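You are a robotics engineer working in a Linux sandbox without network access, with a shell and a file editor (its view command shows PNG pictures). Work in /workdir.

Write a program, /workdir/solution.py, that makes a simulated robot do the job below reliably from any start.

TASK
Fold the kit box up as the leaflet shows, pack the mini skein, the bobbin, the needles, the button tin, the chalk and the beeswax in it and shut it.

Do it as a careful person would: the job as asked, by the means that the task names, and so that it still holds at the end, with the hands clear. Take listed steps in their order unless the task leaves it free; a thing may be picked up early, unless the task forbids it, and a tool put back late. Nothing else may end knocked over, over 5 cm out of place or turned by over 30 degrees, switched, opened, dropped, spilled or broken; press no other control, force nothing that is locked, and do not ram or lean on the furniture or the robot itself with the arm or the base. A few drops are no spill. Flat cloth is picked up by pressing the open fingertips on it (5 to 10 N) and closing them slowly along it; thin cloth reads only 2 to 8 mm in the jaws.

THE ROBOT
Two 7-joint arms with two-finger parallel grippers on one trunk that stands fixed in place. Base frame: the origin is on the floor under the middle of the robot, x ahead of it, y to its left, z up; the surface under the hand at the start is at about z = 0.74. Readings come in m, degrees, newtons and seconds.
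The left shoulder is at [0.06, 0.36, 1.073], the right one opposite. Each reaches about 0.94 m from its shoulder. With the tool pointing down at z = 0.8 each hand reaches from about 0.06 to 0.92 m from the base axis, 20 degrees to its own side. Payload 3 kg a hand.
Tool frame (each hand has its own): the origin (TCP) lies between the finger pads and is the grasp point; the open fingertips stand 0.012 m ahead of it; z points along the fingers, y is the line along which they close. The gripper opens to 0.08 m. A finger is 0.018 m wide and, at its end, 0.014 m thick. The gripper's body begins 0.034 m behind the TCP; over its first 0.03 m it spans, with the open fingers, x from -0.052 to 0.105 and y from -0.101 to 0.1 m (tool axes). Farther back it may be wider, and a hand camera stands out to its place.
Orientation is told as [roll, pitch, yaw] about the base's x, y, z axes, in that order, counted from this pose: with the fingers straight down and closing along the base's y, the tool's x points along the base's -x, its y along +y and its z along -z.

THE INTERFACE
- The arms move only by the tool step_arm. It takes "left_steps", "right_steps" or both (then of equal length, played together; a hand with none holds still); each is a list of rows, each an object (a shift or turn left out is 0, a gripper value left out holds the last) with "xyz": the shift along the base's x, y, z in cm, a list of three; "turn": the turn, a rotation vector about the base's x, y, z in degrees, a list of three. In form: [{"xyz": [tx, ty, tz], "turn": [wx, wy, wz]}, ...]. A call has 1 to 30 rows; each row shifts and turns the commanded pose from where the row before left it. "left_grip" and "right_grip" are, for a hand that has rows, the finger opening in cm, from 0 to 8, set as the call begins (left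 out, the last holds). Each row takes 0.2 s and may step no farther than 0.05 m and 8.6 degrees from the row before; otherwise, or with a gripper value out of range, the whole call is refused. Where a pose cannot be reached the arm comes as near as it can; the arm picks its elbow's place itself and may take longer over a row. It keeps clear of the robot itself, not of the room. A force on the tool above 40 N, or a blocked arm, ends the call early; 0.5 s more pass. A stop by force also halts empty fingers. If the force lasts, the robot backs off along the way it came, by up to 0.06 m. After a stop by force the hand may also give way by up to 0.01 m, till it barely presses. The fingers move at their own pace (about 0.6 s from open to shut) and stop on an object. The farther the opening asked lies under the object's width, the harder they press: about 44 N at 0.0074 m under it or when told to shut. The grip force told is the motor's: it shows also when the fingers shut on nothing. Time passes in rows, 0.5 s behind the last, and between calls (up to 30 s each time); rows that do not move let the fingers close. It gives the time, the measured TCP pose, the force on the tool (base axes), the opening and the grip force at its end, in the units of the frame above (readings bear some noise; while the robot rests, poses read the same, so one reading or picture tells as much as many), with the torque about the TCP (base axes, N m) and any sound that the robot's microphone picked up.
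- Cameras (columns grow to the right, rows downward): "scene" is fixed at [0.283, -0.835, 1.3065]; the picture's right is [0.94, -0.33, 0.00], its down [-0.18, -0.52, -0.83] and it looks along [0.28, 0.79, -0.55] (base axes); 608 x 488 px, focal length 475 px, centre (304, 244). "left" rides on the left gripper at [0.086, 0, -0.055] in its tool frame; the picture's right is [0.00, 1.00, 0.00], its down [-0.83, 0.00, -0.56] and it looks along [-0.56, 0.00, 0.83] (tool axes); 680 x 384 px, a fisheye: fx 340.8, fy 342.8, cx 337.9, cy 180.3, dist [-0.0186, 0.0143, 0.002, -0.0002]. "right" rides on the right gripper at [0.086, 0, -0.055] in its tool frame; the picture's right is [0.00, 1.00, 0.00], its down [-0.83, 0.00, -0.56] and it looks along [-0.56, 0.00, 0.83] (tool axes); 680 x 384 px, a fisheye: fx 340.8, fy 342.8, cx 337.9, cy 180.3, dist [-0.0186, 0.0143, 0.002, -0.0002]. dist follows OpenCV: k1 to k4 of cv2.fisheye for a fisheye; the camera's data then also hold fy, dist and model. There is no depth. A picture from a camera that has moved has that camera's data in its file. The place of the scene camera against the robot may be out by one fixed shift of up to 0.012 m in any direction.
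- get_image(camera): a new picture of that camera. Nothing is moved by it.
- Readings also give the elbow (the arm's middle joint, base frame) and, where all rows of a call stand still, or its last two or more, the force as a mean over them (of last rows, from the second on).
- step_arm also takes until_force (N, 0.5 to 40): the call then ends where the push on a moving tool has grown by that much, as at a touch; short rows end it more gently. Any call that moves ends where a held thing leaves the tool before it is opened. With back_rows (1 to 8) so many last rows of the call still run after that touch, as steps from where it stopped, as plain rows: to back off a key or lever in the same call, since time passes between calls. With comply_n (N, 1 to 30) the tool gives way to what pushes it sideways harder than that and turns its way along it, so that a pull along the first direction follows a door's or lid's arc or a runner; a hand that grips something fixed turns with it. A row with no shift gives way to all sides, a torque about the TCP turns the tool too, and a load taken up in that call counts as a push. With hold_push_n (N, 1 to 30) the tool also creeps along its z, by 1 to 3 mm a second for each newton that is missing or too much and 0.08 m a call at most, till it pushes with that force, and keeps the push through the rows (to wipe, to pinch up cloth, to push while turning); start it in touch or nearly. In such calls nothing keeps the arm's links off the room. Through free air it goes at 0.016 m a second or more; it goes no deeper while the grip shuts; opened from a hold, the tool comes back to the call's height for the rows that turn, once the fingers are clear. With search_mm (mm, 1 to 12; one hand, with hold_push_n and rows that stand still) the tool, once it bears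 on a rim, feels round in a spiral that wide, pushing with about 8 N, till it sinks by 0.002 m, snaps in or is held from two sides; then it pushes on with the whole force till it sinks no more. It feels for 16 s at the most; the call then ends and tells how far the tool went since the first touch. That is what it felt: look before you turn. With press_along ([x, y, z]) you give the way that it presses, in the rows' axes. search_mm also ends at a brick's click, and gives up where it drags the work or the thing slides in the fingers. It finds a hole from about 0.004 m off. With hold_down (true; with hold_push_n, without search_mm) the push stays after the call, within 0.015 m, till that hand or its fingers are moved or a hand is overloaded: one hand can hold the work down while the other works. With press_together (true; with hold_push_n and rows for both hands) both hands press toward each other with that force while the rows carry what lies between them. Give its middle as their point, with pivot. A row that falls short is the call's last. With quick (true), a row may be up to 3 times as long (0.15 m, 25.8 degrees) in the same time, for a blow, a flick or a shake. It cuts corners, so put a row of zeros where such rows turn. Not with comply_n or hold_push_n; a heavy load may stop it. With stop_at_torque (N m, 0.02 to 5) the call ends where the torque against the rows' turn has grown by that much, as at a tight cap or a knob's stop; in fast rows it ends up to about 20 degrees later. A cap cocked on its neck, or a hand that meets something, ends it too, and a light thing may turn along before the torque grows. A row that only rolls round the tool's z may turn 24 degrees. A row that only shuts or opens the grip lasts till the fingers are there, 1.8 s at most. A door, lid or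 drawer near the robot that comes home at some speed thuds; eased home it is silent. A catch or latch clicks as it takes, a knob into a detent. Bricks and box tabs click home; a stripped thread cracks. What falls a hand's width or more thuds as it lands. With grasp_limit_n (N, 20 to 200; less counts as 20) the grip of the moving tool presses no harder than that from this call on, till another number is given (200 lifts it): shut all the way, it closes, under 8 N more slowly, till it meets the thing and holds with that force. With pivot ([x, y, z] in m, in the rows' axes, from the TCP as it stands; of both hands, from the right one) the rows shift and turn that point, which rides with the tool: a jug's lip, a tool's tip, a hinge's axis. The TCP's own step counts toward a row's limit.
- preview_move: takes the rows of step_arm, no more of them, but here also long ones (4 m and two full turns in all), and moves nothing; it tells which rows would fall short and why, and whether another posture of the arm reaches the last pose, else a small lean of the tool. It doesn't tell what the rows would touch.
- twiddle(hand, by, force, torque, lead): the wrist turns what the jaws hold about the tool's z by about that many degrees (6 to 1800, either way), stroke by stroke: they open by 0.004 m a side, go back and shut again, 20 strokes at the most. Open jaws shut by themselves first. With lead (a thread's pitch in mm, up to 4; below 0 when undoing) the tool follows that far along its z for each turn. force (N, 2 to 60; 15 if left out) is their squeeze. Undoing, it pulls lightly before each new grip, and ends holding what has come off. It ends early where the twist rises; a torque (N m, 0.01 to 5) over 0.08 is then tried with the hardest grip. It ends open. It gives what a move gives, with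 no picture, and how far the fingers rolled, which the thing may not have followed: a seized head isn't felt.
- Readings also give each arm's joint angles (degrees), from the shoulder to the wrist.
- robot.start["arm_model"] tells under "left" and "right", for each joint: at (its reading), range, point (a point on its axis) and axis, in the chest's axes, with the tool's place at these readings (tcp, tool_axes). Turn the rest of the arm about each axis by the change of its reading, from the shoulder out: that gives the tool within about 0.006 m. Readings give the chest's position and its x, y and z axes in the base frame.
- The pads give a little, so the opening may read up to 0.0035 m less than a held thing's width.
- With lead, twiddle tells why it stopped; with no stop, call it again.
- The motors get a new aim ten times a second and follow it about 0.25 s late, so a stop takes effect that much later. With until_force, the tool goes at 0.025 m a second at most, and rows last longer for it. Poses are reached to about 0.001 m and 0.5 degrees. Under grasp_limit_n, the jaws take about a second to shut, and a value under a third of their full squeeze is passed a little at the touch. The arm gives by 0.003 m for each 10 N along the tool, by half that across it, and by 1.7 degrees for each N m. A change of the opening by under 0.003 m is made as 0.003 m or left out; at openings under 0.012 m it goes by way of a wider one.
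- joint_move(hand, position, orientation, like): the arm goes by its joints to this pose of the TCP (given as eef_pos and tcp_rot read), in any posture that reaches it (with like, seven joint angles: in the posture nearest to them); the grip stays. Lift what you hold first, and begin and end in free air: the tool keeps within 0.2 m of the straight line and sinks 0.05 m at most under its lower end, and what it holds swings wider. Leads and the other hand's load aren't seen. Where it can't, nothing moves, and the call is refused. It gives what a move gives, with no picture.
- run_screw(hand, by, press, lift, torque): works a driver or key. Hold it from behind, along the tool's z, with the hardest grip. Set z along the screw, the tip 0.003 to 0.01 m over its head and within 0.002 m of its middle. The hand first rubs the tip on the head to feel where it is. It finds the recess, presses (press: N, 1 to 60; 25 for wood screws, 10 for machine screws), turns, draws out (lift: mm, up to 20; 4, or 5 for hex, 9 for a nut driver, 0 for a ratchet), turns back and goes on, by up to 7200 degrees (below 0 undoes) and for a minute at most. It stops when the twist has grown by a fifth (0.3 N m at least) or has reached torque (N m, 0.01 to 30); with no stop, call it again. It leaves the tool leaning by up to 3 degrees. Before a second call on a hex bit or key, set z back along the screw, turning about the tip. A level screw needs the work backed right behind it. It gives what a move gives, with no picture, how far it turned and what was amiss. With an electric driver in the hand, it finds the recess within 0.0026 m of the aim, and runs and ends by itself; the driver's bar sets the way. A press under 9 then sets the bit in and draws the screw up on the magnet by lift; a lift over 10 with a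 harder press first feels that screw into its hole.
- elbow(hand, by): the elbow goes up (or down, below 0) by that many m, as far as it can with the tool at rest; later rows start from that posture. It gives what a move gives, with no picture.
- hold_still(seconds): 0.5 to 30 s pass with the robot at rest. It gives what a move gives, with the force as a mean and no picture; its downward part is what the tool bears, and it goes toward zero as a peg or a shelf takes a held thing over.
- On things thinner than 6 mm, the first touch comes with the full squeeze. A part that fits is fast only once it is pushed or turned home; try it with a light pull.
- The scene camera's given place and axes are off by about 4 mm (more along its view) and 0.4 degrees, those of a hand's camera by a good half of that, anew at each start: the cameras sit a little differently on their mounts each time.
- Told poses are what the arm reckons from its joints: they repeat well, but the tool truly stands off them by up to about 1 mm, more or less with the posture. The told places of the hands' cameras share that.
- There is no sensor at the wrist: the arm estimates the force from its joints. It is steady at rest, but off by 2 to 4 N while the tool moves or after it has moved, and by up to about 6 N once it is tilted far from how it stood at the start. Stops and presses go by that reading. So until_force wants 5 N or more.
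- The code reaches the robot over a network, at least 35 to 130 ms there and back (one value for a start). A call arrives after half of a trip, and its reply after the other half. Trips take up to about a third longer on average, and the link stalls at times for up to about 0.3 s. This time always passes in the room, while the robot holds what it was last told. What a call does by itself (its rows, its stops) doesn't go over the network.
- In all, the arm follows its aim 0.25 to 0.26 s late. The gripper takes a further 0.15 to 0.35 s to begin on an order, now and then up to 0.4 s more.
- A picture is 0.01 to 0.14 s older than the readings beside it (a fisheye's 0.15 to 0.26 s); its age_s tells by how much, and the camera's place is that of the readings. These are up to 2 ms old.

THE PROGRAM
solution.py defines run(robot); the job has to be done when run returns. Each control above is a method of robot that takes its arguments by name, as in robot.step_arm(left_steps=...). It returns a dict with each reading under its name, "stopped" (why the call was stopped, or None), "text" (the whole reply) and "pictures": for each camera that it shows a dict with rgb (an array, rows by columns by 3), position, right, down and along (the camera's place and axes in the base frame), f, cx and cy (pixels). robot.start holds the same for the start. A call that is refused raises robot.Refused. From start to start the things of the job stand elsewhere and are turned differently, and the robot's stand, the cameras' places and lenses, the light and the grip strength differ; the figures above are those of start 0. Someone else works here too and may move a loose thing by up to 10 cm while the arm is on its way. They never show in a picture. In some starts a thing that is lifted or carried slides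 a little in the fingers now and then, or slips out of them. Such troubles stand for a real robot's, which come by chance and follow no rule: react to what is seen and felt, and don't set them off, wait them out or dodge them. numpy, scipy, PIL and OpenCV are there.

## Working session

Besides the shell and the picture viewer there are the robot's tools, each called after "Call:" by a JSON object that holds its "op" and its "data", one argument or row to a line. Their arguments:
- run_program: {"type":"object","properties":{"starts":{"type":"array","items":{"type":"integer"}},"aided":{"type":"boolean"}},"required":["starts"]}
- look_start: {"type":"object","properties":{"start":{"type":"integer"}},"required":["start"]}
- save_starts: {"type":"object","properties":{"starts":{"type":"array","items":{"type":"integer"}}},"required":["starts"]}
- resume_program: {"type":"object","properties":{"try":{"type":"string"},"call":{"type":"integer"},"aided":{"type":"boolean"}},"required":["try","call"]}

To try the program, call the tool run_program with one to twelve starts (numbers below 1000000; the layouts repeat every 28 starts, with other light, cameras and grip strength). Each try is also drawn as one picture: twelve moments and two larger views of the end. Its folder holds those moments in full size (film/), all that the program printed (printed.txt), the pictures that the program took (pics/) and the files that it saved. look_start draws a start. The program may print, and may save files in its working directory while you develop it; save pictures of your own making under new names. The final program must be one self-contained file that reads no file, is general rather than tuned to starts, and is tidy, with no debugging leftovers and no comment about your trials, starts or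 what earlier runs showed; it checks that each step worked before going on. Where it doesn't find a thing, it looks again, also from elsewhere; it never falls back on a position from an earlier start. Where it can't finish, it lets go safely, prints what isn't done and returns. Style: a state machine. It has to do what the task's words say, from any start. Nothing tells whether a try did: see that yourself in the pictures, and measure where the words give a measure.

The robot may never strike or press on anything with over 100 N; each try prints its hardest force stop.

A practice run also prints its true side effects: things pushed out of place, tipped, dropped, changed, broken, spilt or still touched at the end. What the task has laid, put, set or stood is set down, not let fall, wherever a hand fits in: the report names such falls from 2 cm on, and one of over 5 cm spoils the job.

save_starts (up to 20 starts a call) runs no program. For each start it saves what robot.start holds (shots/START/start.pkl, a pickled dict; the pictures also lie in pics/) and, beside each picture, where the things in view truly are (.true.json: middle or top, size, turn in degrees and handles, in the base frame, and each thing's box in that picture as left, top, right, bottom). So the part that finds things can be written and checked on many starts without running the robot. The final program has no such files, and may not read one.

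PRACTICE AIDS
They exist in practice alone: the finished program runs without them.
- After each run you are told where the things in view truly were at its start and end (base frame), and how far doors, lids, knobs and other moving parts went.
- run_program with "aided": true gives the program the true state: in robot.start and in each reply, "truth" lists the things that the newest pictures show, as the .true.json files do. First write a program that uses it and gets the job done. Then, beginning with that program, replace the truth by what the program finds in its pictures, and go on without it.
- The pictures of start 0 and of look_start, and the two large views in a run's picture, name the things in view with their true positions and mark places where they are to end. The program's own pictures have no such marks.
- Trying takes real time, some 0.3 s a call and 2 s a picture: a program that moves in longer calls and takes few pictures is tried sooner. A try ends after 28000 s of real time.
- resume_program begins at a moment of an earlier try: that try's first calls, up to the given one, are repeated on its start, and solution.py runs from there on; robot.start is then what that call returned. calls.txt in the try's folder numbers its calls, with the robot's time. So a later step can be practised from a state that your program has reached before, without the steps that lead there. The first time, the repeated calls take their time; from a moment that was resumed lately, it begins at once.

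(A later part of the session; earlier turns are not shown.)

```bash
cd /workdir; cut -c1-200 runs/104_start101/log.txt | sed -e 's/RS=.*IW=[0-9/]*//' | tail -n +16 | grep -v -E "travel|go_home"
```

```text
*** Setback while trying to shut the lid: test
703s #374 back_off L -1,158,141 F-2,-0,-1 s1 R -1,-102,140 F-0,-0,0 s-1 | -0,16 y-0 FL=49 LID=35 BW=72
=== shut #377
   == track 0.3s #380 (0.416,-0.097,-0.0) q=1.00 err 0.5,-1.0,-0.0  BW=38/73 LID=41/21 RW=103/96 LW=103/96 FL=45/49
714s #381 shove_lid_ R -0,-356,53 F-2,-0,0 s4 L 0,116,40 F-2,1,0 s6 | -0,0 y0 
717s #382 shove_lid_ R -1,-156,53 F-0,-2,2 s-0 | -1,0 y0 LID=30 BW=56
725s #384 shove_lid_ R 0,-96,66 F-1,-5,2 s-1 | -1,0 y0 LID=49 BW=90
728s #385 shove_lid_ R -1,-63,88 F0,-3,1 s-0 | -1,1 y0 WT=82 IW=97 LID=57 RBE=91 LBE=92
732s #386 tuck_flap L 3,200,200 F-1,1,1 s1 R -0,-53,63 F-0,0,3 s-1 | -1,2 y0 LID=83 LBE=91
735s #387 press_lid_ R -0,-52,60 F-3,-1,13 s-2 | -1,2 y0 LID=87
745s #388 press_lid_ L 3,200,200 F-1,1,1 s1 R 0,-52,60 F-3,-1,13 s-2 | -1,2 y0 
747s #389 press_lid_ R -1,-52,70 F1,-1,1 s-1 | -1,2 y0 LID=77 BW=89
749s #390 press_lid_ R 3,-341,201 F0,-2,1 s-5 | -1,2 y0 FL=38 LID=53
=== shut #390
   == track 0.2s #393 (0.416,-0.095,-0.2) q=0.95 err 0.6,-0.2,-0.2  BW=42/89 LID=74/53 RW=103/96 LW=103/96 FL=88/38
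753s #394 shove_lid_ R -1,-352,56 F-1,-1,0 s8 L -0,116,40 F-1,1,1 s2 | -1,0 y0 BW=50 RBE=88 LBE=89
757s #395 shove_lid_ R 0,-152,55 F0,-1,-0 s2 | -1,0 y0 
765s #397 shove_lid_ R -0,-96,66 F-0,-2,2 s1 | -1,0 y0 LID=66 BW=85 RBE=91 LBE=91
768s #398 shove_lid_ R -1,-63,88 F-1,-1,0 s1 | -1,0 y0 FL=39 BW=84 RBE=89 LBE=90
770s #399 tuck_flap L -1,135,121 F-0,2,2 s-1 R -1,-56,75 F-1,-1,3 s1 | -1,0 y0 LID=76 BW=86 LBE=89
775s #400 tuck_flap L -0,94,98 F-1,2,-0 s3 | -1,-12 y0 FL=56 LID=78 RW=94
778s #401 tuck_flap L 0,102,66 F-0,-1,0 s9 R -0,-54,64 F0,-1,3 s2 | -0,-15 y0 FL=49 LID=87 BW=87
780s #402 tuck_flap L 4,200,200 F-2,1,0 s-2 | -0,-15 y0 BW=88 RBE=90 LBE=90
782s #403 press_lid_ R -0,-52,60 F-1,1,12 s2 | -0,-15 y0 LID=88 BW=89
793s #404 press_lid_ L 3,200,200 F-2,1,0 s-2 R -0,-52,60 F-0,1,12 s2 | -0,-15 y0 
794s #405 press_lid_ R -0,-52,71 F-0,-1,1 s2 | -0,-15 y0 LID=80 BW=88
797s #406 press_lid_ R 6,-341,201 F0,-0,2 s-11 | -0,-15 y0 FL=38 LID=60 BW=82 LBE=89
=== shut #406
   == track 0.3s #409 (0.415,-0.111,-0.4) q=0.97 err -0.1,-0.5,-0.4  BW=55/82 LID=91/60 RW=104/94 LW=104/96 FL=88/38
803s #410 shove_lid_ R -0,-351,56 F-1,-1,-1 s19 L -0,116,39 F-0,1,-0 s15 | 0,-0 y0 
806s #411 shove_lid_ R -1,-151,56 F0,-0,0 s9 | 0,-0 y0 RBE=89
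815s #413 shove_lid_ R -1,-95,68 F-2,-1,4 s6 | 0,1 y0 LID=64 BW=84
818s #414 shove_lid_ R -1,-62,89 F-1,-2,1 s3 | 0,-0 y0 LID=66
820s #415 tuck_flap L -0,135,121 F0,2,1 s2 R -1,-56,76 F0,-2,2 s5 | 0,-0 y0 FL=39 LID=76 BW=86
824s #416 tuck_flap L 1,95,98 F-1,3,1 s5 | 0,-12 y0 FL=53 LID=78
827s #417 tuck_flap L 1,101,66 F-0,1,1 s11 R -1,-53,64 F-0,-0,2 s7 | -1,-16 y0 FL=49 LID=87 BW=87
829s #418 tuck_flap L 4,201,200 F-2,2,1 s-2 | 0,-16 y0 LID=86 RS=89 BW=88 RBE=90 LBE=90
832s #419 press_lid_ R -1,-52,60 F-3,-1,14 s7 | 0,-16 y0 LID=89 BW=89
842s #420 press_lid_ L 4,200,200 F-2,2,1 s-2 R -1,-51,60 F-2,-0,13 s7 | 0,-16 y0 
844s #421 press_lid_ R -2,-52,72 F-1,-0,1 s6 | 0,-16 y0 LID=81 BW=87
847s #422 press_lid_ R 7,-339,202 F0,-1,2 s-20 | 0,-16 y0 FL=38 LID=61 BW=83
=== shut #422
   == track 0.3s #425 (0.415,-0.127,-0.2) q=0.96 err 0.1,0.1,-0.2  BW=55/83 LID=92/61 RW=105/94 LW=105/96 FL=88/38
852s #426 shove_lid_ R -2,-350,57 F-1,-1,-1 s-34 L 1,116,40 F0,1,1 s24 | -0,-0 y0 
856s #427 shove_lid_ R -1,-150,57 F-1,-3,-0 s-37 | -0,-0 y0 RBE=89 LBE=89
864s #429 shove_lid_ R -1,-94,67 F-1,-0,2 s-37 | -0,-0 y0 LID=66 BW=84
867s #430 shove_lid_ R -1,-62,90 F0,-2,1 s-9 | -0,-0 y0 LID=65
869s #431 tuck_flap L 1,136,122 F-1,2,-0 s2 R -2,-55,76 F-1,-1,3 s-10 | -0,-0 y0 FL=39 LID=76 BW=86
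873s #432 tuck_flap L 1,95,98 F-1,2,1 s4 | -0,-12 y0 FL=56 LID=78
876s #433 tuck_flap L 1,102,65 F-1,-0,2 s6 R -1,-52,65 F-0,-1,2 s-11 | -0,-16 y0 FL=49 LID=86 BW=87
879s #434 tuck_flap L 4,200,199 F1,1,0 s0 | -0,-16 y0 BW=88 RBE=90 LBE=90
881s #435 press_lid_ R -1,-50,60 F-2,-0,10 s-12 | -0,-16 y0 LID=89 BW=89
892s #436 press_lid_ L 4,200,199 F0,1,0 s0 R -1,-51,60 F-1,0,11 s-12 | -0,-16 y0 
893s #437 press_lid_ R -2,-51,72 F0,-0,2 s-12 | -0,-16 y0 LID=82 BW=87
897s #438 press_lid_ R 5,-339,202 F1,0,-0 s-32 | -0,-16 y0 FL=38 LID=61 BW=83
=== shut #438
   == track 0.3s #441 (0.415,-0.143,-0.3) q=0.99 err 0.0,-0.1,-0.3  BW=60/83 LID=87/61 RW=106/94 LW=105/96 FL=87/38
902s #442 shove_lid_ R -3,-350,58 F-0,-1,-1 s-48 L 0,116,39 F-1,0,-0 s10 | -0,-1 y0 
905s #443 shove_lid_ R -2,-150,58 F0,0,-0 s-45 | -0,-1 y0 RBE=89 LBE=89
914s #445 shove_lid_ R -2,-94,68 F1,-0,3 s-43 | -0,-1 y0 LID=65 BW=84
917s #446 shove_lid_ R -2,-61,91 F2,-2,1 s-18 | -0,-1 y0 
920s #447 tuck_flap L 0,136,122 F-1,-0,1 s1 R -2,-55,77 F-0,-0,2 s-17 | -0,-1 y0 FL=39 LID=75 BW=86
924s #448 tuck_flap L 1,96,98 F-1,3,-0 s2 | 0,-12 y0 FL=59 LID=77
927s #449 tuck_flap L 1,102,66 F-1,0,1 s3 R -3,-51,66 F-1,-1,1 s-17 | -1,-15 y0 FL=49 LID=85 BW=88 RBE=90
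929s #450 tuck_flap L 5,200,200 F-0,0,1 s1 | -1,-15 y0 LID=86 BW=87 RBE=89
932s #451 press_lid_ R -2,-50,61 F-2,-0,11 s-17 | -1,-15 y0 LID=89 BW=88 RBE=90 LBE=90
942s #452 press_lid_ L 4,200,199 F0,1,1 s1 R -2,-50,61 F-2,1,11 s-17 | 0,-16 y0 BW=89
944s #453 press_lid_ R -3,-51,73 F1,-0,2 s-17 | 0,-15 y0 LID=81 BW=87
946s #454 press_lid_ R 4,-339,203 F0,-1,0 s-39 | 0,-15 y0 FL=38 LID=61 BW=83
=== shut #454
   == track 0.3s #457 (0.415,-0.158,-0.3) q=0.98 err 0.0,-0.3,-0.3  BW=58/83 LID=89/61 RW=106/94 LW=106/96 FL=87/38
952s #458 shove_lid_ R -3,-349,59 F-0,0,0 s-57 L 0,116,39 F1,0,-0 s5 | -0,-1 y0 RBE=89 LBE=89
955s #459 shove_lid_ R -3,-149,58 F-1,-0,-1 s-53 | -0,-1 y0 
963s #461 shove_lid_ R -3,-93,69 F-1,-0,1 s-51 | -0,0 y0 LID=64 BW=84
966s #462 shove_lid_ R -3,-61,91 F0,-1,1 s-28 | -1,0 y0 LID=65
968s #463 tuck_flap L 0,135,121 F1,1,-0 s-1 R -3,-54,78 F-1,-1,1 s-27 | -1,0 y0 FL=39 LID=75 BW=86
972s #464 tuck_flap L 0,95,98 F-1,3,1 s-1 | -1,-14 y0 FL=57 LID=78
976s #465 tuck_flap L 1,101,65 F-0,0,0 s-0 R -2,-51,66 F0,-1,1 s-26 | -1,-17 y0 FL=49 LID=86 BW=87
978s #466 tuck_flap L 5,200,199 F-2,3,-0 s0 | -1,-17 y0 
981s #467 press_lid_ R -3,-50,61 F-2,0,10 s-26 | -1,-17 y0 LID=89 BW=88 RBE=90 LBE=90
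991s #468 press_lid_ L 5,200,199 F-2,3,-0 s0 R -3,-50,61 F-2,0,10 s-26 | -1,-17 y0 
992s #469 press_lid_ R -2,-51,74 F1,-0,1 s-27 | -1,-17 y0 FL=38 LW=95 LID=81 BW=87
995s #470 press_lid_ R 4,-338,204 F-1,-1,1 s-48 | -1,-17 y0 LID=61 BW=83 RBE=89 LBE=89
*** Not done: shut the lid
*** END  | -1,-17 y0 WT=82 FL=38 FW=90 IW=97 LW=95 LID=61 RW=94 LS=90 RS=89 BW=83 RBE=89 LBE=89
```

```bash
cd /workdir && ls && wc -l src/*.py && cat mk.sh
```

```text
__pycache__
e.py
e_prev.py
geo.py
kin.py
lg.sh
lib.py
mk.sh
mont.py
packonly.py
pics
res.py
runs
shots
solution.py
src
src_083
src_085
start0
steps.py
v
  299 src/a_base.py
  245 src/b_vision.py
  116 src/b_vision2.py
  396 src/c_fold.py
  105 src/c_pack.py
   73 src/c_plan.py
   88 src/c_shut.py
  356 src/d_job.py
  105 src/dev.py
 1783 total
#!/bin/bash
cd /workdir; cat src/a_base.py $(ls src/b_*.py src/c_*.py src/d_*.py 2>/dev/null) src/dev.py "$@" > solution.py; python3 -m py_compile solution.py
```

```bash
cd /workdir && cat src/a_base.py
```

```text
"""Fold the kit box up as the leaflet shows, pack the six things in it and shut it.

Work is planned in the box frame: the origin lies on the table under the middle of the box's
floor, u runs across the box away from the robot, v from the lid toward the front wall, z up.
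A hand's pose is the point between its fingertips together with its rotation matrix.
"""
from typing import NamedTuple

import cv2
import numpy as np
from scipy.optimize import least_squares
from scipy.spatial.transform import Rotation

LEFT, RIGHT = "left", "right"
HANDS = (LEFT, RIGHT)
OTHER = {LEFT: RIGHT, RIGHT: LEFT}
OWN_SIDE = {LEFT: 1, RIGHT: -1}
NEAR, FAR = -1, 1
BACK, FRONT = -1, 1

TABLE_Z = 0.74
TIP = 0.012          # from the TCP to the fingertips
FINGER = 0.009       # half a finger's width
FINGER_THICK = 0.014

# The blank, from crease to crease.
HALF_CARD = 0.0015
HALF_U, HALF_V = 0.1015, 0.1065
WALL = 0.053
EAR_V = 0.103
WALL_TOP = 0.0067
INNER = 0.051
BACK_WALL = 0.0525
LID = 0.203
LID_U = 0.097
WING = 0.045
WING_V = -0.26
FLAP = 0.045
LID_END = HALF_V + BACK_WALL + LID


# ---------------------------------------------------------------------------------- geometry

def sind(a):
    return np.sin(np.radians(a))


def cosd(a):
    return np.cos(np.radians(a))


def heading(a):
    return np.array([cosd(a), sind(a)])


def turn(axis, degrees):
    return Rotation.from_euler(axis, degrees, degrees=True).as_matrix()


DOWN = np.diag([-1.0, 1.0, -1.0])


def tool(yaw=0.0, lean_u=0.0, lean_v=0.0):
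    """Fingers down, closing along v at yaw 0, the wrist leaning toward +u and +v."""
    return turn("x", -lean_v) @ turn("y", lean_u) @ turn("z", yaw) @ DOWN


def across(hand, lean=0.0):
    """Fingers closing along u, with the camera and the lean on the hand's own side."""
    return tool(-90 * OWN_SIDE[hand], 0, OWN_SIDE[hand] * lean)


def at(u, v, z, rotation):
    return np.array([u, v, z], float), rotation


def shifted(pose, du=0.0, dv=0.0, dz=0.0):
    return pose[0] + [du, dv, dz], pose[1]


def pad_at(u, vz, lean, offset=0.0, up=0.0):
    """Fingers closing along v; the hand's point `offset` along the jaws and `up` the finger
    from the fingertips lies at (u, *vz)."""
    return np.array([u, *vz]) - turn("x", -lean) @ [0, offset, up], tool(0, 0, lean)


class Frame:
    """A place and turn on the table top."""

    def __init__(self, x=0.0, y=0.0, yaw=0.0):
        self.x, self.y, self.yaw = float(x), float(y), float(yaw)
        self.origin = np.array([x, y, TABLE_Z])
        self.axes = turn("z", yaw)

    def to_base(self, points):
        return np.asarray(points, float) @ self.axes.T + self.origin

    def from_base(self, points):
        return (np.asarray(points, float) - self.origin) @ self.axes

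    def pose_to_base(self, pose):
        return self.to_base(pose[0]), self.axes @ pose[1]

    def pose_from_base(self, pose):
        return self.from_base(pose[0]), self.axes.T @ pose[1]

    def is_near(self, other, metres, degrees):
        return np.linalg.norm(self.origin - other.origin) < metres and abs(self.yaw - other.yaw) < degrees

    def toward(self, other, share):
        return Frame(*(a + (b - a) * share for a, b in
                       zip((self.x, self.y, self.yaw), (other.x, other.y, other.yaw))))


# -------------------------------------------------------------------------------------- arms

class Setback(Exception):
    """A step did not go as planned."""


class Chain:
    """An arm's joints. Its swivel is how far the elbow is turned from upright to the left."""

    FOLDED = 0.238   # from shoulder to wrist, with the elbow a little short of its stop

    def __init__(self, start, hand):
        model = start["arm_model"][hand]
        chest, axes = np.array(start["chest position"]), np.array(start["chest axes"])
        self.rest = np.array(model["at"])
        self.limits = np.array(model["range"]).T
        self.points = chest + np.array(model["point"]) @ axes
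        self.axes = np.array(model["axis"]) @ axes
        self.tcp = chest + np.array(model["tcp"]) @ axes
        self.rotation = (np.array(model["tool_axes"]) @ axes).T

    def forward(self, angles):
        """The TCP, the tool's rotation and a point on each joint's axis."""
        turns = Rotation.from_rotvec(self.axes * (angles - self.rest)[:, None], degrees=True).as_matrix()
        rotation, shift, points = np.eye(3), np.zeros(3), []
        for point, joint in zip(self.points, turns):
            points.append(rotation @ point + shift)
            shift = shift + rotation @ (point - joint @ point)
            rotation = rotation @ joint
        return rotation @ self.tcp + shift, rotation @ self.rotation, np.array(points)

    @staticmethod
    def swivel(points):
        shoulder, elbow, wrist = points[[1, 3, 5]]
        left = np.cross([0, 0, 1], wrist - shoulder)
        up = np.cross(wrist - shoulder, left)
        out = elbow - shoulder
        return np.degrees(np.arctan2(out @ left / np.linalg.norm(left), out @ up / np.linalg.norm(up)))

    def eased(self, tip, rotation):
        """The hand's rotation, leaned away from the shoulder as far as the folded arm needs it."""
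        way = tip - self.points[0]
        along = (self.tcp - self.points[5]) @ self.rotation[:, 2]
        aside = np.linalg.norm(np.cross(self.tcp - self.points[5], self.rotation[:, 2]))
        lean = Rotation.from_rotvec(np.cross([0, 0, 1], way) / np.hypot(*way[:2]), degrees=True).as_matrix()
        for _ in range(35):
            flange = way - (TIP + along) * rotation[:, 2]
            outward = way * [1, 1, 0] - rotation[:, 2] * (way[:2] @ rotation[:2, 2])
            if np.linalg.norm(flange - aside * outward / np.linalg.norm(outward)) > self.FOLDED:
                break
            rotation = lean @ rotation
        return rotation

    def solve(self, tcp, rotation, swivel):
        """Joint angles for that pose and swivel with the elbow above the arm, or None."""
        def errors(angles):
            place, axes, points = self.forward(angles)
            return np.r_[place - tcp, 0.3 * Rotation.from_matrix(axes @ rotation.T).as_rotvec(),
                         0.002 * (self.swivel(points) - swivel), 1e-6 * angles[2]]

        way = tcp - self.points[0]
        bearing = np.degrees(np.arctan2(way[1], way[0])) * np.sign(self.axes[0, 2])
        bounds = self.limits + [[3], [-3]]
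        bounds[:, 4] = -100, 100
        for roll in (-45, -150, 60):
            fit = least_squares(errors, [bearing, 20, 0, 110, 0, 50, roll], max_nfev=40, bounds=bounds)
            if np.linalg.norm(fit.fun[:6]) < 0.001:
                return fit.x
        return None


class Arms:
    """Moves the hands through poses given in `frame`."""

    MAX_ROWS = 30
    ROW_TURN = 8.0

    def __init__(self, robot):
        self.robot = robot
        self.reply = robot.start
        self.frame = Frame()
        self.clicks = 0
        self.turning_y = 0.38  # beyond this the left hand keeps its yaw, for the room's wall is near
        self.chains = {hand: Chain(robot.start, hand) for hand in HANDS}
        self.aim = {hand: self.tcp(hand) for hand in HANDS}

    def call(self, name, **arguments):
        try:
            self.reply = getattr(self.robot, name)(**arguments)
        except self.robot.Refused as refusal:
            raise Setback(f"{name} was refused: {refusal}") from refusal
        self.clicks += self.reply["text"].count("click")
        return self.reply

    def tcp(self, hand):
        rotation = turn("xyz", self.reply[hand + "_tcp_rot"]) @ DOWN
        return np.array(self.reply[hand + "_eef_pos"]), rotation

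    def tip_pose(self, tcp):
        return self.frame.pose_from_base((tcp[0] + TIP * tcp[1][:, 2], tcp[1]))

    def pose(self, hand):
        """Where the hand is."""
        return self.tip_pose(self.tcp(hand))

    def aimed(self, hand):
        """Where the hand was told to be."""
        return self.tip_pose(self.aim[hand])

    def force(self, hand):
        reading = self.reply.get(hand + "_mean force", self.reply[hand + "_ft_force"])
        return np.array(reading) @ self.frame.axes

    def opening(self, hand):
        return self.reply[hand + "_gripper_width"]

    def swivel(self, hand):
        return Chain.swivel(self.chains[hand].forward(np.array(self.reply[hand + "_joint angles"]))[2])

    def tcp_for(self, hand, pose, may_lean=True):
        tip, rotation = self.frame.pose_to_base(pose)
        if may_lean:
            rotation = self.chains[hand].eased(tip, rotation)
        return tip - TIP * rotation[:, 2], rotation

    def rows(self, paths, step, may_lean):
        """Cuts the hands' paths into rows, so that they pass their poses together."""
        count = max(len(path) for path in paths.values())
        rows = {hand: [] for hand in paths}
        now = {hand: self.aim[hand] for hand in paths}
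        for k in range(count):
            legs = {}
            for hand, path in paths.items():
                tcp, rotation = self.tcp_for(hand, path[min(k, len(path) - 1)], may_lean)
                swing = Rotation.from_matrix(rotation @ now[hand][1].T).as_rotvec(degrees=True)
                legs[hand] = tcp - now[hand][0], swing
                now[hand] = tcp, rotation
            parts = 1 + int(max(max(np.linalg.norm(shift) / step, np.linalg.norm(swing) / self.ROW_TURN)
                                for shift, swing in legs.values()) - 1e-6)
            for hand, (shift, swing) in legs.items():
                row = {"xyz": (shift * 100 / parts).tolist(), "turn": (swing / parts).tolist()}
                rows[hand] += [row] * parts
        return rows, now

    def move(self, paths, grip=None, step=0.04, may_lean=True, **options):
        """Runs each hand through its list of poses; `grip` gives openings in metres."""
        rows, ends = self.rows(paths, step, may_lean)
        options.update({hand + "_grip": 100 * width for hand, width in (grip or {}).items()})
        for first in range(0, len(next(iter(rows.values()))), self.MAX_ROWS):
            steps = {hand + "_steps": rows[hand][first:first + self.MAX_ROWS] for hand in rows}
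            reply = self.call("step_arm", **steps, **options)
            short = [hand for hand in rows if hand + " hand out of reach" in reply["text"]]
            if reply["stopped"] or short:
                for hand in HANDS if reply["stopped"] else rows:
                    self.aim[hand] = self.tcp(hand)
                raise Setback(reply["stopped"] or f"the {short[0]} hand fell short")
        self.aim.update(ends)

    def creep(self, poses, grip, step, rest=0):
        """A short move on the table top, where a fingertip's chatter can trip the force stop."""
        for tries_left in (2, 1, 0):
            try:
                return self.move({hand: [pose] * (1 + rest) for hand, pose in poses.items()}, grip, step)
            except Setback:
                if not tries_left:
                    raise

    def travel(self, hand, pose, swivel):
        """Goes through free air by the joints and arrives with the elbow at that swivel."""
        tcp, rotation = self.tcp_for(hand, pose)
        angles = self.chains[hand].solve(tcp, rotation, swivel)
        if angles is None:
            raise Setback(f"the {hand} hand has no posture for its goal")
        reply = self.call("joint_move", hand=hand, position=tcp.tolist(), like=angles.tolist(),
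                          orientation=Rotation.from_matrix(rotation @ DOWN).as_euler("xyz", degrees=True).tolist())
        if reply["stopped"]:
            self.aim = {each: self.tcp(each) for each in HANDS}
            raise Setback(reply["stopped"])
        self.aim[hand] = tcp, rotation

    def set_grip(self, hand, width, rows=5, **options):
        self.move({hand: [self.aimed(hand)] * rows}, {hand: width}, may_lean=False, **options)

    def wait(self, seconds):
        self.call("hold_still", seconds=seconds)
```

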